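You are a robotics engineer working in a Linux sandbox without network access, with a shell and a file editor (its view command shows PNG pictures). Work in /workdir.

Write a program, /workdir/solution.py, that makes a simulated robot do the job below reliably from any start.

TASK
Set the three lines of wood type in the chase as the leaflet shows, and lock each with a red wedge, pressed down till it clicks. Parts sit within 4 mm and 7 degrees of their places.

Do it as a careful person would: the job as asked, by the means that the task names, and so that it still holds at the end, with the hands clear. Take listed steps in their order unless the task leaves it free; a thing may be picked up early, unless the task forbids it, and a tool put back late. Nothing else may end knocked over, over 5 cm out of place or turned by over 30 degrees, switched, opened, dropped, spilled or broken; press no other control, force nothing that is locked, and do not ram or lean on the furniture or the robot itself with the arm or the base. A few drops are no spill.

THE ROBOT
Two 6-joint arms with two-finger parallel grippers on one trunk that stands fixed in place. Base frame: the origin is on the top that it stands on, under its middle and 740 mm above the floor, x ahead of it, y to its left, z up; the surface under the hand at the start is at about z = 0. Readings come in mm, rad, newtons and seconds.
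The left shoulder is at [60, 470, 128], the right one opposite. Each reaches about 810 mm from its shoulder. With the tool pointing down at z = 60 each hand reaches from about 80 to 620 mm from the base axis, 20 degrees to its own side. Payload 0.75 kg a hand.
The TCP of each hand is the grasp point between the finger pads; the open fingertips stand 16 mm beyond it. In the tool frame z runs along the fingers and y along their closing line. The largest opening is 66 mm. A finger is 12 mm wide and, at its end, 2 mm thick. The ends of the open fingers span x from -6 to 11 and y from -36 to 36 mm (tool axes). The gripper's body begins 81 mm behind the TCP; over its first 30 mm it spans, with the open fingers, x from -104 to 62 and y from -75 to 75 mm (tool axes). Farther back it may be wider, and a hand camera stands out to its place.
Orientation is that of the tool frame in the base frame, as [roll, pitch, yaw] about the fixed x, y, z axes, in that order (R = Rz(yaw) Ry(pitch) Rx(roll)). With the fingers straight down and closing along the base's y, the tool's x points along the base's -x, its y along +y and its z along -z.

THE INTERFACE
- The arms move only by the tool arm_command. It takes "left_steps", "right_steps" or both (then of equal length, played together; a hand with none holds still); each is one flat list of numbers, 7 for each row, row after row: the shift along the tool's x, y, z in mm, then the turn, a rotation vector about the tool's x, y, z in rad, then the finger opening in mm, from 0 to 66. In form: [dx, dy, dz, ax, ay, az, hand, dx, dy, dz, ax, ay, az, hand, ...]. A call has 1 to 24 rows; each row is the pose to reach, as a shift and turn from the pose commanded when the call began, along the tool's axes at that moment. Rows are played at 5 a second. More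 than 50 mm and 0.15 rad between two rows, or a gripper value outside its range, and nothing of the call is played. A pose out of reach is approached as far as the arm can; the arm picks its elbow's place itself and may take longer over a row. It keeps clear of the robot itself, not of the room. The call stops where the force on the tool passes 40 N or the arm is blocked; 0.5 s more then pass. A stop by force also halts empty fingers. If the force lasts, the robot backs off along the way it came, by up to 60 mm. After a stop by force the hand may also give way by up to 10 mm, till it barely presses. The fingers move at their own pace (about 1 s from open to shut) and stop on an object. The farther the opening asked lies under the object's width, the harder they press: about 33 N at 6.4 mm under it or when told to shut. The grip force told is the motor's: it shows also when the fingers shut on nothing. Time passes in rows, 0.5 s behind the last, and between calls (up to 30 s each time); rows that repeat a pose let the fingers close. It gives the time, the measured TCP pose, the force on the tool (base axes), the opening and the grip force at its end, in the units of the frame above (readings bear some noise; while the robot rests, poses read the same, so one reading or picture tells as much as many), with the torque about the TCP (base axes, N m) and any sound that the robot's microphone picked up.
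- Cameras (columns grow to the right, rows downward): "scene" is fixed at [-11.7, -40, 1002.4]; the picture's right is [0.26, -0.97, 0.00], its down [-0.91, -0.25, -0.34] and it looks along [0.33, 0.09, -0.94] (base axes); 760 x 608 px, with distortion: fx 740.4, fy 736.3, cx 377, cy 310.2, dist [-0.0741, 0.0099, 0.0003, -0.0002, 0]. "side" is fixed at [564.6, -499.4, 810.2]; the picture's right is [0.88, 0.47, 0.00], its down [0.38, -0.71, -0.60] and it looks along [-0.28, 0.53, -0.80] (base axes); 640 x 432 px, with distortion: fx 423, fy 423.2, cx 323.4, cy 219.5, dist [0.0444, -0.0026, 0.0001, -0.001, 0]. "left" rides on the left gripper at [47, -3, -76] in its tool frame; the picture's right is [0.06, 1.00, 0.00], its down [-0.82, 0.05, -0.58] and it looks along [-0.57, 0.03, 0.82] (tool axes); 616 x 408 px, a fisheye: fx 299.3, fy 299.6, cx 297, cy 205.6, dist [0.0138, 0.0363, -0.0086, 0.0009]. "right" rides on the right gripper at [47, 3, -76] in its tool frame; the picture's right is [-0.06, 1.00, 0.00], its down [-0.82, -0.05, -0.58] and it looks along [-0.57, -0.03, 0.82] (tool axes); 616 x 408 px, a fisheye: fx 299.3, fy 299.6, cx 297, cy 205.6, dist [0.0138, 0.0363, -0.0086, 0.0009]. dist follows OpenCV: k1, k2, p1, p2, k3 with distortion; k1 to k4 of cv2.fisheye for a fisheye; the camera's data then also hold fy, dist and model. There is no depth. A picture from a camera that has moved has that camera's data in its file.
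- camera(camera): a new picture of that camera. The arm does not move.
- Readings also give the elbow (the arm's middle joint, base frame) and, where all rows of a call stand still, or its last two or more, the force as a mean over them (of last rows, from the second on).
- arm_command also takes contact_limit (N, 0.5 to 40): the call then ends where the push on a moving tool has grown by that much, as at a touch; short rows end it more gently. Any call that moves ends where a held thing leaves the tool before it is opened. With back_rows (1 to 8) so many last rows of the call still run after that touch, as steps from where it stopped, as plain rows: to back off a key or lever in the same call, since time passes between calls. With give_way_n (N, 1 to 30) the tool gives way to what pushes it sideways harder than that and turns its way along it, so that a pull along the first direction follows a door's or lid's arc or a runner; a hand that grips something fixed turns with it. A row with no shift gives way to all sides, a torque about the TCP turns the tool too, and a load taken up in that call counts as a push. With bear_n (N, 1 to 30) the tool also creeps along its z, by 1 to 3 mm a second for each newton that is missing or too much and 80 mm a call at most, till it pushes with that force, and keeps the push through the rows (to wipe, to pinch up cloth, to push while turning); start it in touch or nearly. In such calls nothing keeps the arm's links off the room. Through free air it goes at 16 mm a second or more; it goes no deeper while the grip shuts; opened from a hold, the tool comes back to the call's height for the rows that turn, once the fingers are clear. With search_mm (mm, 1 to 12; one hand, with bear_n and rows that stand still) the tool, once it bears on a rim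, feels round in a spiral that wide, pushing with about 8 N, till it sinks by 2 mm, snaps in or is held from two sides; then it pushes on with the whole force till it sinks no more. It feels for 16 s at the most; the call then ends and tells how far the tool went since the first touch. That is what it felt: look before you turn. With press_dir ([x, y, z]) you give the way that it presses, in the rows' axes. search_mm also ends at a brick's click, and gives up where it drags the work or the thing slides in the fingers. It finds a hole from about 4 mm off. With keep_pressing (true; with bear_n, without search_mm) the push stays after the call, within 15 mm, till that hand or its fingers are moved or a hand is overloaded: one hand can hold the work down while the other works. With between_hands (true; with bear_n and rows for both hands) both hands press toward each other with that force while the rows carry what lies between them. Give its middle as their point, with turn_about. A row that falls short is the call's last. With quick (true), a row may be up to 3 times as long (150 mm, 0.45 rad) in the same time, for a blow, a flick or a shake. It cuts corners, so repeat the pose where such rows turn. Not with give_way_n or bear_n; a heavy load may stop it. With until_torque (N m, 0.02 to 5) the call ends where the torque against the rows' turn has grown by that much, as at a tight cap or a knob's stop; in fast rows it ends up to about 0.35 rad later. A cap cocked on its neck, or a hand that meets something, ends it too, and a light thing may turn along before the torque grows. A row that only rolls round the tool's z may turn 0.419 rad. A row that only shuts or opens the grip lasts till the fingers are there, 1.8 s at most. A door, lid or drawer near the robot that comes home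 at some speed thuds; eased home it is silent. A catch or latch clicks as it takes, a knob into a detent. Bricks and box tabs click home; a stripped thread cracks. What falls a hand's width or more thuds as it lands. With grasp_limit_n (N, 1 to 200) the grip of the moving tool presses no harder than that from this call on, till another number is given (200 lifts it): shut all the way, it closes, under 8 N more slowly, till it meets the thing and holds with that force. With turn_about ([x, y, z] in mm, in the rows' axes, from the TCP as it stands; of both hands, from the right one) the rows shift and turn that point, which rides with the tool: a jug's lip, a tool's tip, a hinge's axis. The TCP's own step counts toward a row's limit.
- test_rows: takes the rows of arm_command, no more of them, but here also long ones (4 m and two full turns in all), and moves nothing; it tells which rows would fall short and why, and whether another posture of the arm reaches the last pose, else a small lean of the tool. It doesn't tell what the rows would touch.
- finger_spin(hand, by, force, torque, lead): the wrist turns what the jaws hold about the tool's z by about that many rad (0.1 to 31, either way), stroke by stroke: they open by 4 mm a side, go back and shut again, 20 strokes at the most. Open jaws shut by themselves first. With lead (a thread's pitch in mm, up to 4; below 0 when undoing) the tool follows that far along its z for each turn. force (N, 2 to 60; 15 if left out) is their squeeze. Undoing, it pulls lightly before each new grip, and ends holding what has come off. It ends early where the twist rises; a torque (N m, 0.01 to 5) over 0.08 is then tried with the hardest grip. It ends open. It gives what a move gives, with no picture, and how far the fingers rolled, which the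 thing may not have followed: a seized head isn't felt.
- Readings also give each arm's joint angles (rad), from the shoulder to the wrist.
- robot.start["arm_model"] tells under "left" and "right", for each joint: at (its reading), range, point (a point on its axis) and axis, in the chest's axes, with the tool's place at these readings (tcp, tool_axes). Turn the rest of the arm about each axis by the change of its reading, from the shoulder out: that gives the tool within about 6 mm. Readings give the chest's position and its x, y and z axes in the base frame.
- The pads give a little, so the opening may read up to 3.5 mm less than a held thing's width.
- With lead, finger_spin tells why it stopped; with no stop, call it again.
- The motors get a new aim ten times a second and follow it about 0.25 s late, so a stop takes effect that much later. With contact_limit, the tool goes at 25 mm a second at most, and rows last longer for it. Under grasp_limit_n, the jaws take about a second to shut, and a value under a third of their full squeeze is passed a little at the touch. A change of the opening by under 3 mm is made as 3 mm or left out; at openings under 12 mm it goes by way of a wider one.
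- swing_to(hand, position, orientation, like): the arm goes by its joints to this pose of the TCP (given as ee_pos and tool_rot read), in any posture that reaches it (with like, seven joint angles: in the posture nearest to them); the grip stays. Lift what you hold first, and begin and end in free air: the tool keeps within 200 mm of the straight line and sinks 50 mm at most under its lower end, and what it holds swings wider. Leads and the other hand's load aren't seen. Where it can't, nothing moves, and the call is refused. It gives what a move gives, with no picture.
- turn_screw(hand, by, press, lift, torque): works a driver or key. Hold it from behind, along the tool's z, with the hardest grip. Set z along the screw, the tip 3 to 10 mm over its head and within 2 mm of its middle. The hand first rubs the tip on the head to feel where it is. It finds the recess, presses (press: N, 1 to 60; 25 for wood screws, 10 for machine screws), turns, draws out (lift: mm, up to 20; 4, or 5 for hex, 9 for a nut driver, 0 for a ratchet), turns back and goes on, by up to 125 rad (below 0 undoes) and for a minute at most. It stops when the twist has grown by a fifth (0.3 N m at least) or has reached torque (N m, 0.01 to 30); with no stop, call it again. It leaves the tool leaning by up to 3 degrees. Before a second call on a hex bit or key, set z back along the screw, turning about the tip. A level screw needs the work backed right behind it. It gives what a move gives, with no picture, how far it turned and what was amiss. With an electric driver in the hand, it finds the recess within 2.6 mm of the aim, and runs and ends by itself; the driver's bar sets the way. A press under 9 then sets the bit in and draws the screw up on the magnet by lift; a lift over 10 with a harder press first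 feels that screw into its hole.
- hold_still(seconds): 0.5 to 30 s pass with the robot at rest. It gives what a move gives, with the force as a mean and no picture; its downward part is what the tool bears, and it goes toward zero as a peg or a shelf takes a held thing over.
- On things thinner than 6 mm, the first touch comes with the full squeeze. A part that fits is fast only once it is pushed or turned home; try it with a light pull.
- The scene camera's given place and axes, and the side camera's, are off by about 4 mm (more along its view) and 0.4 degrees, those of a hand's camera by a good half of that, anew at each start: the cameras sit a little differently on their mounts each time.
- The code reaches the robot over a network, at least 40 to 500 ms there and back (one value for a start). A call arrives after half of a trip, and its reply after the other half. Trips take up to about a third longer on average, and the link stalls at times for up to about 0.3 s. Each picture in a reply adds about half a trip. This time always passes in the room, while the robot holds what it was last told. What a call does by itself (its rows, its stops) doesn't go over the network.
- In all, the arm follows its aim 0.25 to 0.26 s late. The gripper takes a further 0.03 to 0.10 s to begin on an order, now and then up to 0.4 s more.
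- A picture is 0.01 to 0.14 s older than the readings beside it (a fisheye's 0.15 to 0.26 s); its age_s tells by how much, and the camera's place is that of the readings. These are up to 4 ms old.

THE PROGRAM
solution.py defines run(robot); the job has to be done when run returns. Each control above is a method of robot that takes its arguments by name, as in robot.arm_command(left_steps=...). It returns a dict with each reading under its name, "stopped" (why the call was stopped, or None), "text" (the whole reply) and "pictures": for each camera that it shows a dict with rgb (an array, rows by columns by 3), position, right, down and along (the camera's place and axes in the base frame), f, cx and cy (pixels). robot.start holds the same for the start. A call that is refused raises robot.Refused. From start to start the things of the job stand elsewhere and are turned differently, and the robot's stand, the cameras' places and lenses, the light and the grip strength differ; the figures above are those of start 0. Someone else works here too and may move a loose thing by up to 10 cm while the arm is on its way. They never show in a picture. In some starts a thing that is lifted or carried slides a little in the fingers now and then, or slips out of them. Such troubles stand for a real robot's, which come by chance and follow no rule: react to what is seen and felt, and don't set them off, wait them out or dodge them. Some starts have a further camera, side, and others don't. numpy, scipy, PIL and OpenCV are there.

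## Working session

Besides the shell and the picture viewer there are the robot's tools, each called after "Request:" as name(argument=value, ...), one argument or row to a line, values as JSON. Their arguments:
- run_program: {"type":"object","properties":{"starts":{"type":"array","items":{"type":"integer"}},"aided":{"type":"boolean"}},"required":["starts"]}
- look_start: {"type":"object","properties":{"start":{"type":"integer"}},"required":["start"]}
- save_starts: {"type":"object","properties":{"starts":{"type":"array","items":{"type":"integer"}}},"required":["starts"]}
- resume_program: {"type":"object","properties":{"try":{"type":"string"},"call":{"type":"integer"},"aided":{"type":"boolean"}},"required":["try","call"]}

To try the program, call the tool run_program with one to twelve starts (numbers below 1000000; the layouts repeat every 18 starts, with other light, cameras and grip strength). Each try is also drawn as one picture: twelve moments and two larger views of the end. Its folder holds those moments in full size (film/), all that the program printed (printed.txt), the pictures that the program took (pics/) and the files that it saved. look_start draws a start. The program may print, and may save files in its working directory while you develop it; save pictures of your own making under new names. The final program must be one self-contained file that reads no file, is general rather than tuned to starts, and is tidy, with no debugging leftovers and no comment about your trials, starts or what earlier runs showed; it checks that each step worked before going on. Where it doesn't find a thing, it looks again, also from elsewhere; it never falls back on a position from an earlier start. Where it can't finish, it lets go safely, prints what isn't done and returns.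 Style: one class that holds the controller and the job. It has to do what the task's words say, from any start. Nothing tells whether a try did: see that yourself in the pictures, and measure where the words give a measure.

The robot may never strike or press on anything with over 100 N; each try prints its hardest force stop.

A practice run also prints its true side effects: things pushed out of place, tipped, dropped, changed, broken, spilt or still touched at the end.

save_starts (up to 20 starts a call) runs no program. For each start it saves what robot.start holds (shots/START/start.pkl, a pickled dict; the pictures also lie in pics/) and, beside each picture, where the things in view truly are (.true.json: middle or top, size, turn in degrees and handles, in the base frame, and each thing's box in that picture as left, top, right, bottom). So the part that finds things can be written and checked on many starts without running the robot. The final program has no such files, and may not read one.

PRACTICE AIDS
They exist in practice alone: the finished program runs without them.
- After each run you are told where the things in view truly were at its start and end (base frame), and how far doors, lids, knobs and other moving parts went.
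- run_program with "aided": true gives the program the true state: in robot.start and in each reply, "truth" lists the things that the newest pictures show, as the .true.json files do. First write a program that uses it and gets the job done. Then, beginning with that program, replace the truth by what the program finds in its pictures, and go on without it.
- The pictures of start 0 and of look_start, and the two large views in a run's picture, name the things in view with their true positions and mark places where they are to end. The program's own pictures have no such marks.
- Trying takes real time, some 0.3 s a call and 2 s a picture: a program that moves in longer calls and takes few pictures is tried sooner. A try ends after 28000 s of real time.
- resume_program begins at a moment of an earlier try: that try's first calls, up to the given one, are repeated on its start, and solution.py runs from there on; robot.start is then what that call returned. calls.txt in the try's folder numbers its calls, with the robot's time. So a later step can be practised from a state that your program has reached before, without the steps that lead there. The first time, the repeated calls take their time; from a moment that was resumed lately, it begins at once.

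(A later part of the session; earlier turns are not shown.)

```bash
cd /workdir && sed -n 1,520p parts/b_class.py
```

```text
class Typesetter:
    """The controller and the job. A step that fails raises RuntimeError and is then planned anew."""

    SLACK = np.array([0.7, 0.7, 0.7, 0.004, 0.004, 0.004])      # what an arm's error model leaves over
    LOOSE = np.array([1.0, 1.0, 0.0, 0.0, 0.0, 0.02])           # a part sliding on its support
    MOVED = np.array([5.0, 5.0, 3.0, 0.1, 0.1, 0.1])            # a part that was knocked
    IN_HAND = np.array([1.5, 0.3, 1.5, 0.015, 0.05, 0.015])     # a part sliding between the fingers
    SQUEEZE = 22.0

    def __init__(self, robot):
        self.robot = robot
        self.state, self.cov = np.zeros(0), np.zeros((0, 0))
        self.parts, self.lost_at, self.spots, self.chase, self.clicked = [], [], [], None, False
        self.fixed_cameras = {
            name: self.add_body(make_view(picture).stated, (4, 4, 6, 0.008, 0.008, 0.008))
            for name, picture in robot.start["pictures"].items() if name in ("scene", "side")}
        self.arms = [self.add_arm("right", -1), self.add_arm("left", 1)]
        self.slots = self.lay_out_slots()

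    @staticmethod
    def lay_out_slots():
        letters, wedges = [], []
        for number, line in enumerate(LINES):
            end, before, y = HALF_LENGTH, None, PITCH * (1 - number)
            for kind in line + ("wedge",):
                width, _, height = size_of(kind)
                x = (end - HALF_LENGTH) / 2 if kind == "wedge" else end - width / 2
                before = Record(kind=kind, line=number + 1, before=before, part=None, done=False,
                                frame=shift(x, y, FLOOR + height / 2))
                (wedges if kind == "wedge" else letters).append(before)
                end -= width
        return letters + wedges

    # ------------------------------------------------------------------------------------ the filter

    def add_body(self, base, sigma, parent=None, **more):
        """Adds a frame whose pose on its parent is base, but for errors that the filter estimates."""
        index = len(self.state) + np.arange(len(sigma))
        self.state = np.r_[self.state, np.zeros(len(sigma))]
        self.cov = block_diag(self.cov, np.diag(np.square(sigma)))
        return Record(base=base, index=index, parent=parent, **more)

    def add_arm(self, name, side):
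        start = self.robot.start
        shoulder = shift(*np.add(start["chest position"], start["arm_model"][name]["point"][1]))
        read = self.read_pose(start, name)
        q = inverse(inv(shoulder) @ read)
        stand = self.add_body(shoulder, (4, 4, 4, 0.004, 0.004, 0.004))
        links = self.add_body(None, [0.03] * 3 + [0.05] * 3 + [0.01] * 6 + [0.004] * 3, stand, q=q)
        flange = self.add_body(EYE, (1, 1, 1, 0.02, 0.02, 0.02), links)
        tool = self.add_body(EYE, self.SLACK, flange)
        camera = self.add_body(inv(read) @ make_view(start["pictures"][name]).stated,
                               (2, 2, 2.5, 0.005, 0.005, 0.005), tool)
        return Record(name=name, side=side, stand=stand, links=links, tool=tool, camera=camera,
                      aim=q + friction(q)[0], lead=np.zeros(6), opening=WIDE, width=start[name + "_gripper_width"],
                      trust=0.25, force=np.zeros(3), held=None, parked=False, calibrated=False, finger_looks=0)

    def add_part(self, kind, frame):
        part = self.add_body(frame, (8, 8, 3, 0.004, 0.004, 0.1), kind=kind, seen=1, missed=0, sighted=True,
                             expected=True, tracked=kind != "wedge", levelled=False, outlines=[])
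        self.parts.append(part)
        return part

    def forget(self, part):
        self.parts = [other for other in self.parts if other is not part]
        if part.seen > 1:
            self.lost_at.append(self.place(part)[:3, 3])
        for slot in self.slots:
            if slot.part is part:
                slot.part, slot.done = None, False

    def restart(self, body, parent, frame, sigma):
        """Gives a body a new parent and a fresh estimate; frame is its pose in the room."""
        body.parent, body.base = parent, inv(self.place(parent)) @ frame
        self.state[body.index] = self.cov[body.index] = self.cov[:, body.index] = 0
        self.loosen(body, sigma)

    def loosen(self, body, sigma):
        """Widens a body's uncertainty; sigma is taken along the axes that the body has when upright."""
        turn = self.place(body)[:3, :3].T @ spin(Z, heading(self.place(body)))[:3, :3]
        spread = block_diag(turn, turn) * sigma
        self.cov[np.ix_(body.index, body.index)] += spread @ spread.T

    @staticmethod
    def on_parent(body, errors):
        if body.base is None:
            return forward(body.q + joint_errors(body.q) @ errors)
        return body.base @ nudge(errors)

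    def place(self, body, state=None):
        if body is None:
            return EYE
        state = self.state if state is None else state
        return self.place(body.parent, state) @ self.on_parent(body, state[body.index])

    def between(self, origin, body, state=None):
        return inv(self.place(origin, state)) @ self.place(body, state)

    def sensitivity(self, body, state, known):
        """How a body moves in the room with each of the estimated errors."""
        if body is None:
            return np.zeros((6, len(state)))
        if id(body) not in known:
            errors = state[body.index]
            back = inv(self.on_parent(body, errors))
            moves = np.array([back @ self.on_parent(body, errors + step) for step in 1e-6 * np.eye(len(errors))])
            own = 1e6 * moves[:, [0, 1, 2, 2, 0, 1], [3, 3, 3, 1, 2, 0]].T
            known[id(body)] = self.sensitivity(body.parent, state, known).copy()
            known[id(body)][:, body.index] += adjoint(self.place(body, state)) @ own
        return known[id(body)]

    def motion(self, camera, body, state, known):
        """How a body moves before a camera, along its own axes, with each of the estimated errors."""
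        return adjoint(inv(self.place(body, state))) @ (self.sensitivity(body, state, known)
                                                        - self.sensitivity(camera, state, known))

    def evidence(self, view, frame, sight):
        """What a sight tells of its body's pose: an information matrix and its pull on that pose."""
        def seen_at(moved):
            return sight.weights @ (project(view, moved, sight.points) - sight.pixels).ravel()

        misfit = seen_at(frame)
        slopes = np.array([seen_at(frame @ nudge(step)) - misfit for step in 1e-5 * np.eye(6)]) * 1e5
        trusted = slopes / (1 + (misfit / sight.outlier) ** 2)
        information = trusted @ slopes.T
        limit = inv(np.eye(6) + information * np.square((0.08, 0.08, 0.2, 0.002, 0.002, 0.001)))
        return limit @ information, -limit @ trusted @ misfit

    def fuse(self, view, camera, sights, state):
        """An iterated Kalman update, begun at state. A part that is far from where it was is taken as moved."""
        for _ in range(3):
            known, prior = {}, self.cov.copy()
            information, pull = np.zeros_like(prior), np.zeros(len(state))
            for sight in sights:
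                motion = self.motion(camera, sight.body, state, known)
                own, own_pull = self.evidence(view, self.between(camera, sight.body, state), sight)
                own_pull += own @ motion @ (state - self.state)
                spread = own + own @ motion @ self.cov @ motion.T @ own + 1e-6 * np.eye(6)
                if hasattr(sight.body, "kind") and own_pull @ np.linalg.solve(spread, own_pull) > 40:
                    held = any(sight.body is arm.held for arm in self.arms)
                    prior[sight.body.index, sight.body.index] += np.square(3 * self.IN_HAND if held else self.MOVED)
                information += motion.T @ own @ motion
                pull += motion.T @ own_pull
            cov = np.linalg.solve(np.eye(len(state)) + prior @ information, prior)
            state = self.state + cov @ pull
        return state, (cov + cov.T) / 2

    def settle_levels(self):
        """A part whose height is known well enough stands on a board, like most, or else on the table."""
        blocks = [part for part in self.parts if part.parent is None and part.tracked]
        for part in blocks:
            frame = self.place(part)
            row = np.zeros(len(self.state))
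            row[part.index[:3]] = part.base[Z, :3]
            level, variance = self.level_under(part.kind, frame), row @ self.cov @ row
            error = level - underside(part.kind, frame)
            witnesses = sum(other.levelled and norm(self.place(other)[:3, 3] - frame[:3, 3]) < 250 for other in blocks)
            if not part.levelled and variance < 1.5 ** 2 and abs(error) < 2 and (level > 0 or witnesses > 2):
                gain = self.cov @ row / (variance + 0.3 ** 2)
                self.state, self.cov = self.state + gain * error, self.cov - np.outer(gain, row @ self.cov)
                part.levelled = True

    @staticmethod
    def level_under(kind, frame):
        return BOARD if underside(kind, frame) > BOARD / 2 else 0.0

    # ------------------------------------------------------------------------------------ seeing

    def hidden(self, camera, body, points, state):
        """Which points of a body lie behind other parts."""
        eye, ends = self.place(camera, state)[:3, 3], apply(self.place(body, state), points)
        result = np.zeros(len(points), bool)
        for part in self.parts:
            if part is not body:
                back = inv(self.place(part, state))
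                start = apply(back, eye)
                rays, half = apply(back, ends) - start + 1e-9, size_of(part.kind) / 2 + (1, 1, 0)
                half[Z] -= 0 if part.kind == "wedge" else 1.2
                cuts = np.array([(-half - start) / rays, (half - start) / rays])
                enter, leave = cuts.min(0).max(1), cuts.max(0).min(1)
                result |= (enter < leave) & (enter < 1) & (leave > 0)
        return result

    def in_plain_view(self, view, camera, part, state):
        frame = self.between(camera, part, state)
        points = np.array(list(itertools.product((-1, 0, 1), (-1, 0, 1), (0,)))) * (size_of(part.kind) / 2 - 4)
        if part.kind != "wedge":
            points[:, Z] = FACE
            if not self.faces_camera(view, frame @ shift(0, 0, FACE)):
                return False
        return (frame[Z, 3] > 0 and norm(frame[:3, 3]) < 330 and not is_blind(view, project(view, frame, points)).any()
                and not self.hidden(camera, part, points, state).any())

    @staticmethod
    def faces_camera(view, face):
        return -unit(face[:3, 3]) @ face[:3, Z] > 0.45 and pixels_per_mm(view, face) > 0.8

    def edge_sight(self, view, camera, body, edges, reach, state):
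        if len(edges) < 4:
            return None
        found, pixels, normals = find_edges(view, self.between(camera, body, state), edges, reach)
        if body is not camera.parent:
            found &= ~self.hidden(camera, body, edges[:, :3], state)
        if found.sum() < 4:
            return None
        noise, near = (3.0, reach / 4 + 1) if hasattr(body, "kind") else (0.5, reach / 4)
        return Record(body=body, points=edges[found, :3], pixels=pixels[found], outlier=near / noise,
                      weights=block_diag(*normals[found]) / noise)

    def glyph_sight(self, view, part, face, reach):
        """Finds a block's face near that pose before the camera."""
        angles = (-0.24, -0.12, 0, 0.12, 0.24) if reach > 4 else (0,)
        score, _, face = search_glyphs(view, face, (part.kind,), reach, angles)[0]
        sight = align_glyph(view, face, part.kind) if score > 0.5 else None
        if sight is None or sight.score < 0.76:
            return None
        return Record(body=part, outlier=np.inf, **vars(sight))

    def agreement(self, view, camera, sight):
        """How many of a sight's edge points lie on the estimated edges."""
        if sight is None:
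            return 0
        pixels = project(view, self.between(camera, sight.body), sight.points)
        return int((abs(sight.weights @ (pixels - sight.pixels).ravel()) < 1.6 * sight.outlier).sum())

    def observe(self, view, camera, arm=None, state=None):
        """Updates the filter with everything that a picture shows, looking ever nearer to the estimate."""
        bodies = self.parts + [self.chase]
        known, doubts = {}, {}
        for body in bodies:
            motion = self.motion(camera, body, self.state, known)
            sigma = np.sqrt(np.diag(motion @ self.cov @ motion.T))
            doubts[id(body)] = 3 * np.hypot(sigma[:3].max(), sigma[5] * (70 if body is self.chase else 10))
        state, cov, sights = self.state if state is None else state, self.cov, {}
        for stage in range(4):
            for body in bodies:
                frame, doubt = self.between(camera, body, state), doubts[id(body)]
                reach = max(3, int(min(doubt * view.focal[0] / norm(frame[:3, 3]) + 4, 16) / 1.8 ** stage))
                if body is self.chase:
                    edges = chase_edges(inv(frame)[:3, 3])
                    sights[id(body)] = self.edge_sight(view, camera, body, edges, reach, state)
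                elif not (arm and body.tracked and self.in_plain_view(view, camera, body, state)):
                    continue
                elif body.kind == "wedge":
                    edges = wedge_edges(view, frame)
                    if body.parent is self.chase:
                        edges = edges[apply(self.between(self.chase, body, state), edges[:, :3])[:, Z] > WALL + 1]
                    sights[id(body)] = self.edge_sight(view, camera, body, edges, reach, state)
                elif stage < 2 and not sights.get(id(body)):
                    sights[id(body)] = self.glyph_sight(view, body, frame @ shift(0, 0, FACE), int(min(doubt + 3, 18)))
            state, cov = self.fuse(view, camera, [sight for sight in sights.values() if sight], state)
        self.state, self.cov = state, cov
        self.chase.sighted = self.agreement(view, camera, sights[id(self.chase)]) >= 25
        for part in self.parts:
            sight = sights.get(id(part))
            part.sighted = self.agreement(view, camera, sight) >= 8 if part.kind == "wedge" else sight is not None
            part.expected = arm is not None and self.in_plain_view(view, camera, part, state)

    def measure_fingers(self, view, arm):
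        """The fingertips show how the camera sits on the hand."""
        state, edges = self.state, finger_edges(arm.width)
        for reach in (4, 3) if arm.finger_looks else (18, 9, 5, 3):
            sight = self.edge_sight(view, arm.camera, arm.tool, edges, reach, state)
            if sight is None:
                return
            state, cov = self.fuse(view, arm.camera, [sight], state)
        before, self.state = self.state, state
        if self.agreement(view, arm.camera, sight) >= 32:
            self.cov = cov
            arm.finger_looks += 1
        else:
            self.state = before

    def align_with_chase(self, view, camera, reach, angles):
        """Finds the chase round its expected pose, and gives an estimate that agrees with that, or None."""
        score, frame = search_chase(view, self.between(camera, self.chase) @ shift(0, 0, 8), reach, angles)
        if score < 0.55:
            return None
        points = np.array([(60, 0, 0), (-60, 0, 0), (0, 60, 0), (0, -60, 0)])
        sight = Record(body=self.chase, points=points + (0, 0, 8), pixels=project(view, frame, points),
                       weights=np.eye(8) / 4, outlier=np.inf)
        return self.fuse(view, camera, [sight], self.state)[0]

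    def look(self, arm, find_chase=False):
        """Takes a picture with a hand's camera and brings the map up to date."""
        view = make_view(self.robot.camera(camera=arm.name)["pictures"][arm.name])
        if arm.finger_looks < 4 and not arm.held:
            self.measure_fingers(view, arm)
        mask_fingers(view, self.between(arm.camera, arm.tool), arm.width)
        guess = self.align_with_chase(view, arm.camera, 64, np.arange(-0.28, 0.3, 0.04)) if find_chase else None
        self.observe(view, arm.camera, arm, guess)
        if arm.calibrated:
            self.find_wedges(view, arm.camera)
            self.tally()
            self.find_blocks(view, arm.camera)
            self.settle_levels()
        return view

    def look_at_chase(self, arm):
        """Tells whether the chase is seen, where it was or near by."""
        self.loosen(self.chase, 0.3 * self.LOOSE)
        self.look(arm)
        if not self.chase.sighted:
            self.loosen(self.chase, 10 * self.LOOSE)
            self.look(arm, find_chase=True)
        return self.chase.sighted

    def tally(self):
        """Drops the loose parts that are no longer where they were."""
        for part in self.parts:
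            if part.sighted:
                part.seen, part.missed = part.seen + 1, 0
            elif part.expected and part.parent is None:
                part.missed += 1
                if part.missed >= min(part.seen, 2):
                    self.forget(part)

    def is_known(self, camera, point):
        """Whether the line of sight to a point at the height of the faces runs into a part on the map."""
        ray = point - self.place(camera)[:3, 3]
        return self.hidden(camera, None, [point - 11 * ray / ray[Z]], self.state)[0]

    def is_in_chase(self, point, margin=0):
        return (abs(apply(inv(self.place(self.chase)), point)[:2]) < np.add(OUTER, margin)).all()

    @staticmethod
    def is_in_work_area(point):
        return 60 < point[X] < (LEAFLET_FOOT + 25 if abs(point[Y]) < LEAFLET_HALF else 620) and abs(point[Y]) < 580

    def read_block(self, view, face):
        """Tells which face lies near that pose before the camera: its kind and pose, or None."""
        matches = search_glyphs(view, face, GLYPHS, 8, np.arange(36) * np.pi / 18)[:3]
        matches = [(align_glyph(view, face, kind).score, kind, face) for score, kind, face in matches if score > 0.6]
        score, kind, face = max(matches, key=lambda match: match[0], default=(0, None, None))
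        return (kind, face) if score > 0.84 else None

    def find_blocks(self, view, camera):
        eye, sights = self.place(camera), []
        plane = shift(eye[X, 3], eye[Y, 3], BOARD + size_of("E")[Z] / 2 + FACE - 0.5)
        for spot in apply(plane, dark_spots(view, inv(eye) @ plane, 2.8 * (eye[Z, 3] - plane[Z, 3]))):
            face = inv(eye) @ shift(*spot)
            if (not self.is_in_work_area(spot) or self.is_known(camera, spot) or self.is_in_chase(spot)
                    or unit(eye[:3, 3] - spot)[Z] < 0.62):
                continue
            match = self.read_block(view, face)
            if match is None or self.is_known(camera, (eye @ match[1])[:3, 3]):
                continue
            part = self.add_part(match[0], eye @ match[1] @ shift(0, 0, -FACE))
            sight = self.in_plain_view(view, camera, part, self.state) and self.glyph_sight(view, part, match[1], 2)
            if sight:
                sights.append(sight)
            else:
                self.forget(part)
        self.state, self.cov = self.fuse(view, camera, sights, self.state)

    def find_wedges(self, view, camera):
        eye = self.place(camera)
        for outline in red_outlines(view):
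            middle = unproject(view, eye, [outline.middle], BOARD + 8)[0]
            distance = norm(middle - eye[:3, 3])
            wedges = [part for part in self.parts if part.kind == "wedge"]
            if (not 380 < outline.area * (distance / view.focal[0]) ** 2 < 1400 or distance > 330
                    or not self.is_in_work_area(middle) or self.is_in_chase(middle)):
                continue
            pixels = [project(view, self.between(camera, wedge), (0, 0, 0)) for wedge in wedges]
            wedge = next((wedge for wedge, pixel in zip(wedges, pixels)
                          if norm(pixel - outline.middle) < 0.8 * np.sqrt(outline.area)), None)
            if wedge is None:
                rim = unproject(view, eye, outline.pixels, BOARD + 8)[:, :2]
                long_axis = np.linalg.svd(rim - rim.mean(0), full_matrices=False)[2][0]
                fits = fit_wedge([(view, eye, outline.pixels)], middle, np.arctan2(-long_axis[X], long_axis[Y]))
                if fits[0][0] > 1.5:
                    continue
                wedge = self.add_part("wedge", fits[0][1])
                wedge.seen = 0
            wedge.sighted |= not wedge.tracked
            wedge.outlines = wedge.outlines[-3:] + [(view, eye, outline.pixels)]

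    # ------------------------------------------------------------------------------------ moving

    @staticmethod
    def read_pose(reply, name):
        return pose(Rotation.from_euler("xyz", reply[name + "_tool_rot"]).as_matrix(), reply[name + "_ee_pos"])

    def note_pose(self, arm, read):
        """Takes over a read pose. The farther the arm has gone, the less its old slack tells."""
        q = inverse(inv(arm.stand.base) @ read)
        kept, index = np.exp(-norm(q - arm.links.q) / 0.4 - 0.02), arm.tool.index
        arm.links.q = q
        self.state[index] *= kept
        self.cov[index] *= kept
        self.cov[:, index] *= kept
        self.cov[index, index] += (1 - kept ** 2) * self.SLACK ** 2

    def solver(self, arm):
        """A function that gives the joint readings at which the tool truly has a pose."""
        before, after = inv(self.place(arm.stand)), inv(self.between(arm.links, arm.tool))
        errors = self.state[arm.links.index]

        def joints(tool, least_bend=0.2):
            q = inverse(before @ tool @ after, least_bend)
            return q - joint_errors(q - errors[:6]) @ errors
        return joints

    def command(self, arm, rows):
        """Plays rows. Where they end early, the command is only roughly known till the next free move."""
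        reply = self.robot.arm_command(**{arm.name + "_steps": np.ravel(rows).tolist()})
        self.note_pose(arm, self.read_pose(reply, arm.name))
        arm.width, arm.force, arm.parked = reply[arm.name + "_gripper_width"], reply[arm.name + "_ft_force"], False
        self.clicked |= any(sound in str(reply.get("heard")) for sound in ("snap", "click"))
        trouble = reply["stopped"] or ("out of reach" in reply["text"] and "a pose was out of reach")
        if trouble:
            arm.aim, arm.trust = arm.links.q + (0 if reply["stopped"] else friction(arm.links.q)[0]), 1.0
        if arm.held and arm.width < self.SQUEEZE + 2:
            part, arm.held = arm.held, None
            self.forget(part)
            raise RuntimeError(f"the {part.kind} slipped out of the fingers")
        if trouble:
            raise RuntimeError(f"the {arm.name} arm was held up: {trouble}")

    def drive(self, arm, path, touching=False):
        """Plays a path of joint angles, with each joint's command ahead of it by that joint's friction."""
        last, aims = arm.links.q, [arm.aim]
        for q in path:
            sag, band = friction(q)
            arm.lead, last = np.clip(arm.lead + (q - last) / 0.0015, -1, 1), q
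            aim = q + sag + arm.lead * band
            step = twist_of(inv(forward(aims[-1])) @ forward(aim))
            count = int(max(norm(step[:3]) / 45, norm(step[3:]) / 0.135, abs(aim - aims[-1]).max() / 0.2)) + 1
            aims += list(np.linspace(aims[-1], aim, count + 1)[1:])
        aims = aims[1:] + aims[-1:]
        for chunk in np.array_split(aims, (len(aims) + 21) // 22):
            back, arm.aim = inv(forward(arm.aim)), chunk[-1]
            self.command(arm, [np.r_[twist_of(back @ forward(aim)), arm.opening] for aim in chunk])
            if abs(arm.links.q - chunk[-1]).max() > 0.2:
                arm.aim, arm.trust = arm.links.q + friction(arm.links.q)[0], 1.0
                raise RuntimeError(f"the {arm.name} arm did not follow its path")
        if not touching:
            arm.aim, arm.trust = arm.aim + arm.trust * (arm.links.q + sag + arm.lead * band - arm.aim), 0.25

    def straight(self, arm, poses, step):
        """Joint angles along straight lines through these poses of the tool."""
        joints, path = self.solver(arm), []
        for start, end in zip(poses, poses[1:]):
            twist = twist_of(inv(start) @ end)
            count = int(max(norm(twist[:3]), 250 * norm(twist[3:])) / step) + 1
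            path += [joints(start @ nudge(twist * (i + 1) / count)) for i in range(count)]
        return path

    def move(self, arm, *goals, step=7, touching=False):
        self.drive(arm, self.straight(arm, (self.place(arm.tool),) + goals, step), touching)

    def tip_error(self, arm, goal):
        """The way from the fingertips to where they are at the goal: across and along their closing line, and up."""
        way = apply(goal, (0, 0, TIP + 6)) - apply(self.place(arm.tool), (0, 0, TIP + 6))
        return apply(spin(Z, -heading(goal)), way)

    def correct(self, arm, goal, tolerance):
        """Moves again till the tool is that near to the goal."""
        for _ in range(3):
            if (abs(self.tip_error(arm, goal)) > tolerance).any():
                self.move(arm, goal)

    def lowest(self, arm, tool):
        """The height of the lowest point of the fingertips and what they hold."""
        tips = apply(tool, np.r_[TIP_CORNERS + (0, 35, 0), TIP_CORNERS - (0, 35, 0)])[:, Z].min()
        return min(tips, underside(arm.held.kind, tool @ self.between(arm.tool, arm.held))) if arm.held else tips

    def travel(self, arm, goal, opening=None):
        """Takes an arm to a goal, once the other one is out of its way."""
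        for other in self.arms:
            if other is not arm and not other.parked:
                self.park(other)
        self.swing(arm, goal, opening)

    def swing(self, arm, goal, opening):
        """Goes up, across in joint space by the clearest of several arcs, and down to the goal."""
        start, joints = self.place(arm.tool), self.solver(arm)
        above = [raised(tool, max(SKYLINE + 28 - self.lowest(arm, tool), 8)) for tool in (start, goal)]
        ends = [joints(tool, 0.3) for tool in above]
        shares = np.linspace(0, 1, int(abs(ends[1] - ends[0]).max() / 0.12) + 5)
        shares = (shares + (1 - np.cos(np.pi * shares)) / 2)[:, None] / 2
        before, after = self.place(arm.stand), self.between(arm.links, arm.tool)

        def arc(bow):
            return ends[0] + shares * (ends[1] - ends[0]) + np.sin(np.pi * shares) * (0, bow[0], bow[1], 0, 0, 0)

        def risk(bow):
            tools = [before @ forward(q + joint_errors(q) @ self.state[arm.links.index]) @ after for q in arc(bow)]
            return 10 * norm(bow) + sum(max(room_depth(tool) + 15, 0) + 3 * max(SKYLINE + 22 - self.lowest(arm, tool), 0)
                                        for tool in tools[1:-1])

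        bow = min(((0, 0), (-0.05, 0), (-0.12, 0.05), (-0.25, 0.15), (-0.25, 0.3), (-0.45, 0.4), (0, -0.1)), key=risk)
        rise = self.straight(arm, (start, above[0]), 14)
        if arm.trust == 1 or opening not in (None, arm.opening) and self.lowest(arm, start) < SKYLINE + 3:
            self.drive(arm, rise)
            rise = []
        arm.opening = arm.opening if opening is None else opening
        self.drive(arm, rise + list(arc(bow)[1:]) + self.straight(arm, (above[1], goal), 7))

    def park(self, arm):
        self.swing(arm, shift(200, 430 * arm.side, 250) @ spin(Y, np.pi), None if arm.held else WIDE)
        arm.parked = True

    def set_fingers(self, arm, opening):
        arm.opening = opening
        for _ in range(3):
            self.command(arm, [[0] * 6 + [opening]] * 2)
            if opening <= self.SQUEEZE or arm.width > opening - 1.5:
                return
        raise RuntimeError(f"the {arm.name} fingers did not open")

    def relax(self, arm):
        """Takes the push off the arm, so that it stays where it is when the fingers open."""
        q = arm.links.q
        sag, band = friction(q)
        aim = q + sag + np.clip(arm.aim - q - sag, -0.7 * band, 0.7 * band)
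        step = twist_of(inv(forward(arm.aim)) @ forward(aim))
        arm.lead = (aim - q - sag) / band
```

```bash
cd /workdir && sed -n 520,1029p parts/b_class.py
```

```text
        arm.lead = (aim - q - sag) / band
        count, arm.aim = int(max(norm(step[:3]) / 20, norm(step[3:]) / 0.1)) + 1, aim
        self.command(arm, [np.r_[step * (i + 1) / count, arm.opening] for i in range(count)])

    # ------------------------------------------------------------------------------------ planning

    @staticmethod
    def effort(joints, tool, rise=0):
        """How awkward a pose of the tool is; infinite where it, or the pose that far above it, is out of reach."""
        margins = np.array([np.minimum(q - JOINT_LOW, JOINT_HIGH - q) for q in (joints(tool), joints(raised(tool, rise)))])
        if margins.min() < 0:
            return np.inf
        lean = np.arccos(np.clip(-tool[Z, Z], -1, 1))
        return (4 * lean ** 2 + 0.5 * max(-tool[Z, X], 0) + 0.5 * np.square(np.maximum(1 - margins.min(0) / 0.25, 0)).sum()
                + 0.2 * max(room_depth(tool) + 6, 0))

    def view_from(self, arm, point, distance, yaws=np.arange(12) * np.pi / 6, slant=0.2):
        """Brings a hand's camera to that distance from a point. Tells whether the arm can do so."""
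        ahead = arm.camera.base[:3, 3] + distance * np.array([-np.sin(slant), 0, np.cos(slant)])
        joints = self.solver(arm)
        tools = [flat(*point, yaw) @ spin(Y, np.pi + lean) @ shift(*-ahead)
                 for yaw in yaws for lean in (0, -0.25, 0.25, -0.5)]
        costs = [self.effort(joints, tool) + 0.3 * abs(joints(tool) - arm.links.q).max()
                 if self.lowest(arm, tool) > SKYLINE + 10 else np.inf for tool in tools]
        if min(costs) > 6:
            return False
        self.travel(arm, tools[int(np.argmin(costs))], WIDE)
        return True

    def obstacles(self, part):
        """Points along the top edges of the other parts and of the chase."""
        square = np.array([(x, y, 0) for x in np.linspace(-1, 1, 7) for y in np.linspace(-1, 1, 7)])
        clouds = [apply(self.place(self.chase), square * (*OUTER, 0) + (0, 0, WALL))]
        for other in self.parts:
            if other is not part:
                frame = self.place(other)
                upright = flat(*frame[:2, 3], apply(frame, corners_of(other.kind))[:, Z].max() - 1.5, heading(frame))
                clouds.append(apply(upright, square * (abs(inv(upright)[:3, :3] @ frame[:3, :3]) @ size_of(other.kind) / 2)))
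        return np.concatenate(clouds)

    @staticmethod
    def fit_fingers(tool, obstacles):
        """The opening at which the hand best keeps clear of the obstacles, and how far it still intrudes."""
        points = apply(inv(tool), obstacles)
        depths = {opening: max(hand_depth(points, opening).max() + 1.5, 0) for opening in (42, 39, 36)}
        opening = min(depths, key=lambda opening: depths[opening] - 0.25 * opening)
        return opening, depths[opening]

    def floor_at(self, kind, frame):
        """How low the fingertips may go beside a part."""
        return WALL + 2.4 if self.is_in_chase(frame[:3, 3]) else underside(kind, frame) + 3

    def grips(self, kind, start, goal):
        """Poses of the tool on a part, closing along its y axis, that suit both where it is and where it goes."""
        rolls = [np.arctan2(-frame[Z, X], frame[Z, Z]) for frame in (start, goal)]
        turn = (rolls[1] - rolls[0] + np.pi) % (2 * np.pi) - np.pi
        if abs(turn) > 2:
            return
        leans = np.radians((-5, 0, 5)) + turn / 2 if abs(turn) > 1 else np.radians((0, -10, 10, -20, 20, -30, 30))
        floors = [self.floor_at(kind, frame) for frame in (start, goal)]
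        centre, depth = (0, 0, 4), 6
        if kind == "wedge":
            centre, depth = ((-1.5, 0, 5), 4) if floors[1] > WALL else ((0, 0, 1), 4)
        for lean, flip in itertools.product(leans, (0, np.pi)):
            grip = shift(*centre) @ spin(Y, -lean - rolls[0]) @ spin(Z, flip) @ spin(Y, np.pi) @ shift(-PAD, 0, depth - TIP)
            back = max((floor - apply(frame @ grip, TIP_CORNERS)[:, Z].min()) / -(frame @ grip)[Z, Z]
                       for frame, floor in zip((start, goal), floors))
            yield grip @ shift(0, 0, -max(back, 0))

    def best_carry(self, kind, start, goal, solvers, obstacles):
        """The easiest way to take a part from start to goal in one grip, or None."""
        best = None
        for grip in self.grips(kind, start, goal):
            for arm, joints in zip(self.arms, solvers):
                cost = self.effort(joints, start @ grip, 36)
                cost += self.effort(joints, goal @ grip, 38) if cost < np.inf else 0
                if cost < (best.cost if best else np.inf):
                    cost += 0.3 * sum(self.fit_fingers(frame @ grip, obstacles)[1] for frame in (start, goal))
                    if best is None or cost < best.cost:
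                        best = Record(cost=cost, arm=arm, grip=grip, goal=goal)
        return best

    def plan(self, part, slot):
        """The first carry of the easiest route to a slot, straight or by way of a free spot, or None."""
        kind, start = part.kind, self.place(part)
        solvers, obstacles = [self.solver(arm) for arm in self.arms], self.obstacles(part)

        def onward(frame, targets):
            carries = [(self.best_carry(kind, frame, goal, solvers, obstacles), rest) for goal, rest in targets]
            carries = [Record(**vars(carry), total=carry.cost + 2.5 + rest) for carry, rest in carries if carry]
            return min(carries, key=lambda carry: carry.total, default=None)

        goal = self.place(self.chase) @ slot.frame
        goals = [(goal, 0), (goal @ spin(Z, np.pi), 0)] if kind in ("flower", "wedge") else [(goal, 0)]
        direct = onward(start, goals) if start[Z, Z] > 0.7 else None
        if direct and direct.total < 5.5:
            return Record(**vars(direct), slot=slot)
        upright, lying = [], []
        for frame in self.stands(part, EYE):
            carry = onward(frame, goals)
            upright += [(frame, carry.total)] if carry else []
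        if start[Z, Z] < 0.7:
            for (frame, rest), side in itertools.product(upright, (-1, 1)):
                rolled = resting(kind, frame @ spin(Y, side * np.pi / 2), underside(kind, frame))
                if start[Z, Z] < -0.7 or rolled[Z, X] * start[Z, X] > 0:
                    carry = onward(rolled, [(frame, rest)])
                    lying += [(rolled, carry.total)] if carry else []
        relay = onward(start, upright + lying)
        if direct and (relay is None or direct.total < relay.total):
            return Record(**vars(direct), slot=slot)
        return relay and Record(**vars(relay), slot=None)

    def map_free_spots(self, view, camera):
        """Notes the places where the picture shows bare table or bare board."""
        grid = raster(400, 640, 0.25) + (280, 0, BOARD / 2)
        pixels = project(view, inv(self.place(camera)), grid)
        colours = np.log(sample(cv2.GaussianBlur(view.image, (0, 0), 2), pixels) + 10)
        tint = colours[..., 0] - colours[..., 2]
        disc = cv2.getStructuringElement(cv2.MORPH_ELLIPSE, (17, 17))
        bare = ((cv2.morphologyEx(tint, cv2.MORPH_GRADIENT, disc) < 0.2)
                & (cv2.morphologyEx(colours[..., 1], cv2.MORPH_GRADIENT, disc) < 0.4)
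                & (cv2.dilate(is_blind(view, pixels).astype(np.uint8), disc) == 0))
        green = colours[..., 1] > colours[..., 0] + 0.1
        self.spots = [np.r_[point[:2], 0] for point in grid[bare & green]]

    def map_board_spots(self):
        """Notes places on the boards: those where parts lie, drawn in from the rim toward their neighbours."""
        places = np.array([self.place(part)[:2, 3] for part in self.parts
                           if part.levelled and self.level_under(part.kind, self.place(part)) > 0])
        for place in places:
            near = places[norm(places - place, axis=1) < 130]
            if len(near) > 2:
                self.spots.append(np.r_[(place + near.mean(0)) / 2, BOARD])

    def free_spots(self, part):
        """A few well spread spots clear of everything but that part: some for both arms, some near the part."""
        def for_both(spot):
            return np.hypot(spot[X] - 60, abs(spot[Y]) + 470) + 3 * max(205 + 0.27 * abs(spot[Y]) - spot[X], 0)

        def near(spot):
            return norm(spot - start) + max(260 - spot[X], 0)

        start, chosen = self.place(part)[:3, 3], []
        others = np.array([self.place(other)[:2, 3] for other in self.parts if other is not part] + [(0, 0)])
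        for count, order in ((5, for_both), (9, near)):
            for spot in sorted(self.spots, key=order):
                if (len(chosen) < count and all(norm(spot - other) > 50 for other in chosen) and spot[X] > 150
                        and norm(others - spot[:2], axis=1).min() > 55 and not self.is_in_chase(spot, 42)):
                    chosen.append(spot)
        return chosen

    def stands(self, part, like):
        """Poses of a part on the free spots, the same way up as in that pose."""
        rest = pose((spin(Z, -heading(like)) @ like)[:3, :3], (0, 0, 0))
        return [resting(part.kind, flat(*spot, yaw) @ rest, spot[Z])
                for spot in self.free_spots(part) for yaw in np.arange(8) * np.pi / 4]

    # ------------------------------------------------------------------------------------ handling

    def pick(self, arm, part, grip):
        """Looks at a part from just above, takes it, and lifts it."""
        for attempt in range(4):
            goal = self.place(part) @ grip
            hover = raised(goal, SKYLINE + 12 - self.lowest(arm, goal))
            if self.effort(self.solver(arm), goal, 30) == np.inf:
                raise RuntimeError(f"the {part.kind} is out of reach")
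            opening = self.fit_fingers(goal, self.obstacles(part))[0]
            if attempt == 0:
                self.travel(arm, hover, opening)
            else:
                arm.opening = opening
                self.move(arm, hover)
            self.loosen(part, 2 * self.LOOSE)
            self.confirm(arm, part, self.look(arm))
            goal = self.place(part) @ grip
            if norm(self.tip_error(arm, goal)[:2]) < 4 and abs(twist_of(inv(goal) @ self.place(arm.tool))[5]) < 0.12:
                break
        else:
            raise RuntimeError(f"the hand did not come over the {part.kind}")
        self.move(arm, raised(goal, 14), goal)
        if self.tip_error(arm, goal)[Z] < -6:
            raise RuntimeError(f"a finger met something beside the {part.kind}")
        self.correct(arm, goal, (2.5, 2.5, 1.8))
        self.set_fingers(arm, self.SQUEEZE)
        if not -5 < arm.width - size_of(part.kind)[Y] < 1.5:
            self.set_fingers(arm, opening)
            self.loosen(part, 5 * self.LOOSE)
            raise RuntimeError(f"the fingers missed the {part.kind}")
        start, held = self.place(part), self.between(arm.tool, part)
        square = Rotation.align_vectors([(0, np.sign(held[Y, Y]), 0)], [held[:3, Y]])[0].as_matrix()
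        self.restart(part, arm.tool, self.place(arm.tool) @ pose(square @ held[:3, :3], held[:3, 3] * (1, 0, 1)),
                     self.IN_HAND)
        arm.held, arm.source = part, start

    def confirm(self, arm, part, view):
        """Makes sure that a close picture shows the part, and that it is what it was taken for."""
        good = part.sighted or (part.kind == "wedge" and part.parent is self.chase)
        if good and part.kind != "wedge":
            face = self.between(arm.camera, part) @ shift(0, 0, FACE)
            kind, read = self.read_block(view, face) or (None, face)
            good = kind == part.kind and (kind == "flower" or read[:3, X] @ face[:3, X] > 0.8)
        if not good:
            self.forget(part)
            self.find_blocks(view, arm.camera)
            raise RuntimeError(f"the {part.kind} is not where it was")

    def tool_for(self, arm, frame):
        """The pose of the tool that brings what it holds to that pose."""
        return frame @ self.between(arm.held, arm.tool)

    def doubt_grip(self, arm, doubt):
        self.loosen(arm.held, doubt * self.IN_HAND)

    def let_go(self, arm, parent, level, sigma):
        """Opens the fingers, rises, and looks at how the part has come to rest."""
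        part = arm.held
        self.relax(arm)
        frame, arm.held = self.place(part), None
        self.restart(part, parent, resting(part.kind, frame, level), sigma)
        part.levelled, part.outlines = True, []
        self.set_fingers(arm, 38)
        tool = self.place(arm.tool)
        self.move(arm, raised(tool, SKYLINE + 12 - self.lowest(arm, tool)))
        self.look(arm)

    def put_down(self, arm, goal):
        """Stands the held part on a free spot."""
        part, level = arm.held, underside(arm.held.kind, goal)
        self.travel(arm, self.tool_for(arm, raised(goal, SKYLINE + 8 - level)))
        self.doubt_grip(arm, 1)
        self.look(arm)
        if any(norm(self.place(other)[:3, 3] - goal[:3, 3]) < 30 for other in self.parts if other is not part):
            raise RuntimeError("a spot is no longer free")
        self.move(arm, self.tool_for(arm, raised(goal, 5)))
        self.move(arm, self.tool_for(arm, raised(goal, -2.5)), step=3, touching=True)
        self.let_go(arm, None, level, (2, 2, 0.3, 0.01, 0.01, 0.05))
        if not part.sighted:
            self.forget(part)
            raise RuntimeError(f"the {part.kind} did not stay where it was put")

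    def free_end(self, slot):
        """Where along its channel the type set before a slot ends."""
        if slot.before is None:
            return HALF_LENGTH
        return self.between(self.chase, slot.before.part)[X, 3] - size_of(slot.before.kind)[X] / 2

    def insert(self, arm, slot, goal):
        """Lowers the held part into its channel a little short of the slot, and slides it home."""
        part, wedge = arm.held, slot.kind == "wedge"
        turned = spin(Z, 0 if goal[:3, X] @ self.place(self.chase)[:3, X] > 0 else np.pi)

        def tool_at(back, height):
            return self.tool_for(arm, self.place(self.chase) @ shift(-back, 0, height) @ slot.frame @ turned)

        def short():
            if wedge:
                return slot.frame[X, 3] - (self.free_end(slot) - HALF_LENGTH) / 2
            return max(slot.frame[X, 3] + size_of(slot.kind)[X] / 2 - self.free_end(slot), 0) + 3.5

        self.travel(arm, tool_at(short(), SKYLINE + 4))
        self.doubt_grip(arm, 1)
        if not self.look_at_chase(arm):
            raise RuntimeError("the chase is not where it was")
        ready = SKYLINE - 4 if wedge else WALL - FLOOR + 3
        self.move(arm, tool_at(short(), SKYLINE - 1), tool_at(short(), ready + 4))
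        self.doubt_grip(arm, 0.2)
        self.look(arm)
        self.move(arm, tool_at(short(), ready))
        self.correct(arm, tool_at(short(), ready), (1.8, 1.2, 3))
        self.clicked = False
        self.move(arm, tool_at(short(), 3 if wedge else 1.5), step=3.5, touching=True)
        if wedge:
            self.push_home(arm, tool_at(short(), 0))
        else:
            self.move(arm, tool_at(-2, 0.5), step=2, touching=True)
        slot.part = part
        self.loosen(self.chase, self.LOOSE)
        for other in self.slots:
            if other.line == slot.line and other.part and other is not slot:
                self.loosen(other.part, np.array([0.7, 0.2, 0, 0, 0, 0.01]))
        level = max(underside(part.kind, self.place(part)), FLOOR) if wedge and not self.clicked else FLOOR
        part.tracked = not (wedge and self.clicked)
        self.let_go(arm, self.chase, level, (2, 1, 1.5, 0.02, 0.02, 0.03))

    def push_home(self, arm, tool):
        """Pushes down from a pose, ever harder, till a wedge clicks."""
        joints = self.solver(arm)
        for depth in range(0, 22, 2):
            if self.clicked or arm.force[Z] > 32:
                return
            self.drive(arm, [joints(raised(tool, -depth))], touching=True)

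    def sits_well(self, slot):
        """Whether the last picture shows a slot's block in its place."""
        offset = inv(slot.frame) @ self.between(self.chase, slot.part)
        if slot.kind == "flower" and offset[X, X] < 0:
            offset = offset @ spin(Z, np.pi)
        return slot.part.sighted and (abs(twist_of(offset)) < (2.5, 2, 2.5, 0.1, 0.1, 0.1)).all()

    # ------------------------------------------------------------------------------------ the job

    def find_chase(self):
        """Looks for the chase with each fixed camera in turn."""
        for name, camera in list(self.fixed_cameras.items()) * 2:
            view = make_view(self.robot.camera(camera=name)["pictures"][name])
            plane = inv(self.place(camera)) @ shift(300, 0, 8)
            score, frame = search_chase(view, plane, 180, np.arange(90) * np.pi / 45)
            if score > 0.6:
                self.chase = self.add_body(raised(self.place(camera) @ frame, -8), (6, 6, 0, 0, 0, 0.05))
                self.observe(view, camera)
                self.map_free_spots(view, camera)
                return
        raise RuntimeError("the chase was not found")

    def calibrate(self, arm):
        """Looks at the chase in several postures, which shows the errors of the arm's readings."""
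        middle = self.place(self.chase)[:3, 3]
        ahead = np.arctan2(*(middle - arm.stand.base[:3, 3])[[Y, X]])
        good = 0
        for distance, turn in ((230, 0), (190, 0.9), (170, 2.2), (170, -0.9), (170, -2.2), (220, 1.5), (220, -1.5)):
            if good < 5 and self.view_from(arm, middle, distance, ahead + turn + np.array([-0.3, 0, 0.3]), 0.27):
                self.look(arm, find_chase=good < 3)
                good += self.chase.sighted
        if good < 2:
            raise RuntimeError(f"the {arm.name} camera does not find the chase")
        arm.calibrated = True

    def survey(self, arm, offset=0, yaws=np.array([0, -0.4, 0.4])):
        """Looks over the table on an arm's side."""
        rows = np.arange(190, 540, 80) + offset
        for x, y in [(x, 140) for x in rows] + [(x, 370) for x in rows[::-1]]:
            if self.view_from(arm, (x, (y + offset) * arm.side, SKYLINE), 230, yaws):
                self.look(arm)

    def loose(self, kind):
        return [part for part in self.parts if part.kind == kind and part.parent is None]

    def nearest_arm(self, point):
        return min(self.arms, key=lambda arm: norm(point - arm.stand.base[:3, 3]))

    def search(self, kind):
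        """Looks for a part where things were lost, and then all over the table."""
        while self.lost_at and not self.loose(kind):
            point = np.r_[self.lost_at.pop()[:2], SKYLINE]
            for x, y in ((0, 0), (70, 0), (-70, 0), (0, 80), (0, -80)):
                arm = self.nearest_arm(point + (x, y, 0))
                if not self.loose(kind) and self.view_from(arm, point + (x, y, 0), 220):
                    self.look(arm)
        for offset, arm in itertools.product((-40, 20), self.arms):
            if not self.loose(kind):
                self.survey(arm, offset, -arm.side * np.array([1.6, 1.2, 0.8]) if offset < 0 else np.array([0, -0.4, 0.4]))

    def inspect(self, wedge):
        """Looks at a wedge from its ends and sides till it is plain which way up it is."""
        wedge.outlines, wedge.tracked = [], False
        for turn in (0.5, 0, 1.5, 1, 0.25, 1.25):
            frame = self.place(wedge)
            arm, yaw = self.nearest_arm(frame[:3, 3]), heading(frame) + turn * np.pi
            if not self.view_from(arm, frame[:3, 3], 165, yaw + np.array([0, -0.25, 0.25]), 0.55):
                continue
            self.look(arm)
            if not any(part is wedge for part in self.parts):
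                break
            if wedge.outlines:
                fits = fit_wedge(wedge.outlines, frame[:3, 3], heading(frame))
                best = fits[0][1]
                rival = next((misfit for misfit, other in fits if other[:3, Z] @ best[:3, Z] < 0.5), np.inf)
                self.restart(wedge, None, resting("wedge", best, self.level_under("wedge", best)),
                             (3, 3, 1, 0.01, 0.01, 0.04))
                if len(wedge.outlines) > 1 and rival - fits[0][0] > 0.3 / len(wedge.outlines):
                    wedge.tracked = True
                    return
        self.forget(wedge)
        raise RuntimeError("a wedge could not be made out")

    def advance(self, slot):
        """Carries a part one step nearer to sitting in a slot."""
        for other in reversed(self.slots):
            if other.part and other.line == slot.line and other.frame[X, 3] < slot.frame[X, 3]:
                return self.take_out(other)
        if slot.part is None and not self.loose(slot.kind):
            self.search(slot.kind)
        parts = [slot.part] if slot.part else self.loose(slot.kind)
        if not parts:
            raise RuntimeError(f"no {slot.kind} was found")
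        if slot.kind == "wedge" and not slot.part:
            goal = (self.place(self.chase) @ slot.frame)[:3, 3]
            parts = [min(parts, key=lambda part: (not part.tracked, part.seen < 2, norm(self.place(part)[:3, 3] - goal)))]
            if not parts[0].tracked:
                self.inspect(parts[0])
        plans = [(self.plan(part, slot), part) for part in parts]
        plan, part = min(plans, key=lambda pair: pair[0].total if pair[0] else np.inf)
        if plan is None:
            raise RuntimeError(f"no arm can take the {slot.kind} to its place")
        self.pick(plan.arm, part, plan.grip)
        slot.part = None
        if plan.slot is None:
            self.put_down(plan.arm, plan.goal)
        else:
            self.insert(plan.arm, slot, plan.goal)
            if slot.kind == "wedge" and not self.clicked:
                self.press(plan.arm, part)
            slot.done = self.clicked if slot.kind == "wedge" else self.sits_well(slot)

    def take_out(self, slot):
        """Stands a slot's part aside, to make room in its line."""
        part, solvers, obstacles = slot.part, [self.solver(arm) for arm in self.arms], self.obstacles(slot.part)
        carries = [self.best_carry(part.kind, self.place(part), goal, solvers, obstacles)
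                   for goal in self.stands(part, EYE)]
        carry = min(filter(None, carries), key=lambda carry: carry.cost, default=None)
        if carry is None:
            raise RuntimeError(f"there is no room to stand the {part.kind} aside")
        self.pick(carry.arm, part, carry.grip)
        slot.part, slot.done = None, False
        self.put_down(carry.arm, carry.goal)

    def press(self, arm, wedge):
        """Presses a wedge down with the fingertips."""
        top = flat(*apply(self.place(wedge), (0, 0, WEDGE[Z] / 2)), heading(self.place(self.chase)))
        joints = self.solver(arm)
        goal = min((top @ spin(Y, lean) @ spin(Z, flip) @ spin(Y, np.pi) @ shift(-PAD, 0, -TIP)
                    for lean in (0, -0.15, 0.15, -0.3, 0.3, -0.5, 0.5) for flip in (0, np.pi)),
                   key=lambda tool: self.effort(joints, tool, 15) + abs(joints(tool) - arm.links.q).max())
        self.set_fingers(arm, 14)
        self.move(arm, raised(goal, 5))
        self.correct(arm, raised(goal, 4), (1.5, 2, 2.5))
        self.push_home(arm, goal)
        self.move(arm, raised(goal, 15))
        self.set_fingers(arm, 42)
        self.loosen(wedge, (1, 0.3, 4, 0.02, 0.05, 0.02))
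        self.look(arm)

    def fill(self, slot):
        """Works on a slot till its part sits in it."""
        trouble = "it did not come to sit in its place"
        for _ in range(14):
            if not slot.done:
                try:
                    self.empty_hands()
                    self.advance(slot)
                except RuntimeError as error:
                    trouble = error
        if not slot.done:
            raise RuntimeError(f"the {slot.kind} of line {slot.line} could not be set: {trouble}")

    def audit(self, slots):
        """Looks over the chase. A slot whose block is not seen in its place counts as open again."""
        unseen = [slot for slot in slots if slot.kind != "wedge"]
        for slot in unseen:
            self.loosen(slot.part, self.LOOSE)
        for turn in (0, 1, 0.5, 1.5, 0.25, 1.25):
            if unseen:
                point = np.mean([self.place(slot.part)[:3, 3] for slot in unseen], axis=0)
                yaws = heading(self.place(self.chase)) + np.pi * (turn + 0.5) + np.array([0, -0.4, 0.4])
                if any(self.view_from(arm, point, 185, yaws, 0.45) and self.look_at_chase(arm)
                       for arm in sorted(self.arms, key=lambda arm: arm.parked)):
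                    unseen = [slot for slot in unseen if not self.sits_well(slot)]
        for slot in unseen:
            slot.done = False

    def complete(self, slots):
        for _ in range(3):
            for slot in slots:
                self.fill(slot)
            self.audit(slots)
            if all(slot.done for slot in slots):
                return
        raise RuntimeError("the parts do not stay in their places")

    def empty_hands(self):
        """Stands what a failed step has left in a hand on a free spot, the same way up as it was found."""
        for arm in self.arms:
            if arm.held:
                joints, goals = self.solver(arm), self.stands(arm.held, arm.source)
                goals += [] if self.is_in_chase(arm.source[:3, 3]) and goals else [arm.source]
                self.put_down(arm, min(goals, key=lambda goal: self.effort(joints, self.tool_for(arm, goal), 38)))

    def prepare(self):
        for arm in self.arms:
            self.park(arm)
        self.find_chase()
        for arm in self.arms:
            self.look(arm)
            self.calibrate(arm)
            self.survey(arm)
        self.map_board_spots()

    def withdraw(self):
        """Puts down what the hands still hold and takes them away from the work."""
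        for step in [self.empty_hands] * 2 + [lambda arm=arm: arm.parked or self.park(arm) for arm in self.arms] * 2:
            try:
                step()
            except (RuntimeError, self.robot.Refused) as error:
                print("While withdrawing:", error)

    def run(self):
        try:
            self.prepare()
            self.complete([slot for slot in self.slots if slot.kind != "wedge"])
            self.complete(self.slots)
        except (RuntimeError, self.robot.Refused) as error:
            print("Stopped:", error)
        self.withdraw()
        for slot in self.slots:
            if not slot.done:
                print(f"Not done: the {slot.kind} of line {slot.line}.")


def run(robot):
    Typesetter(robot).run()
```

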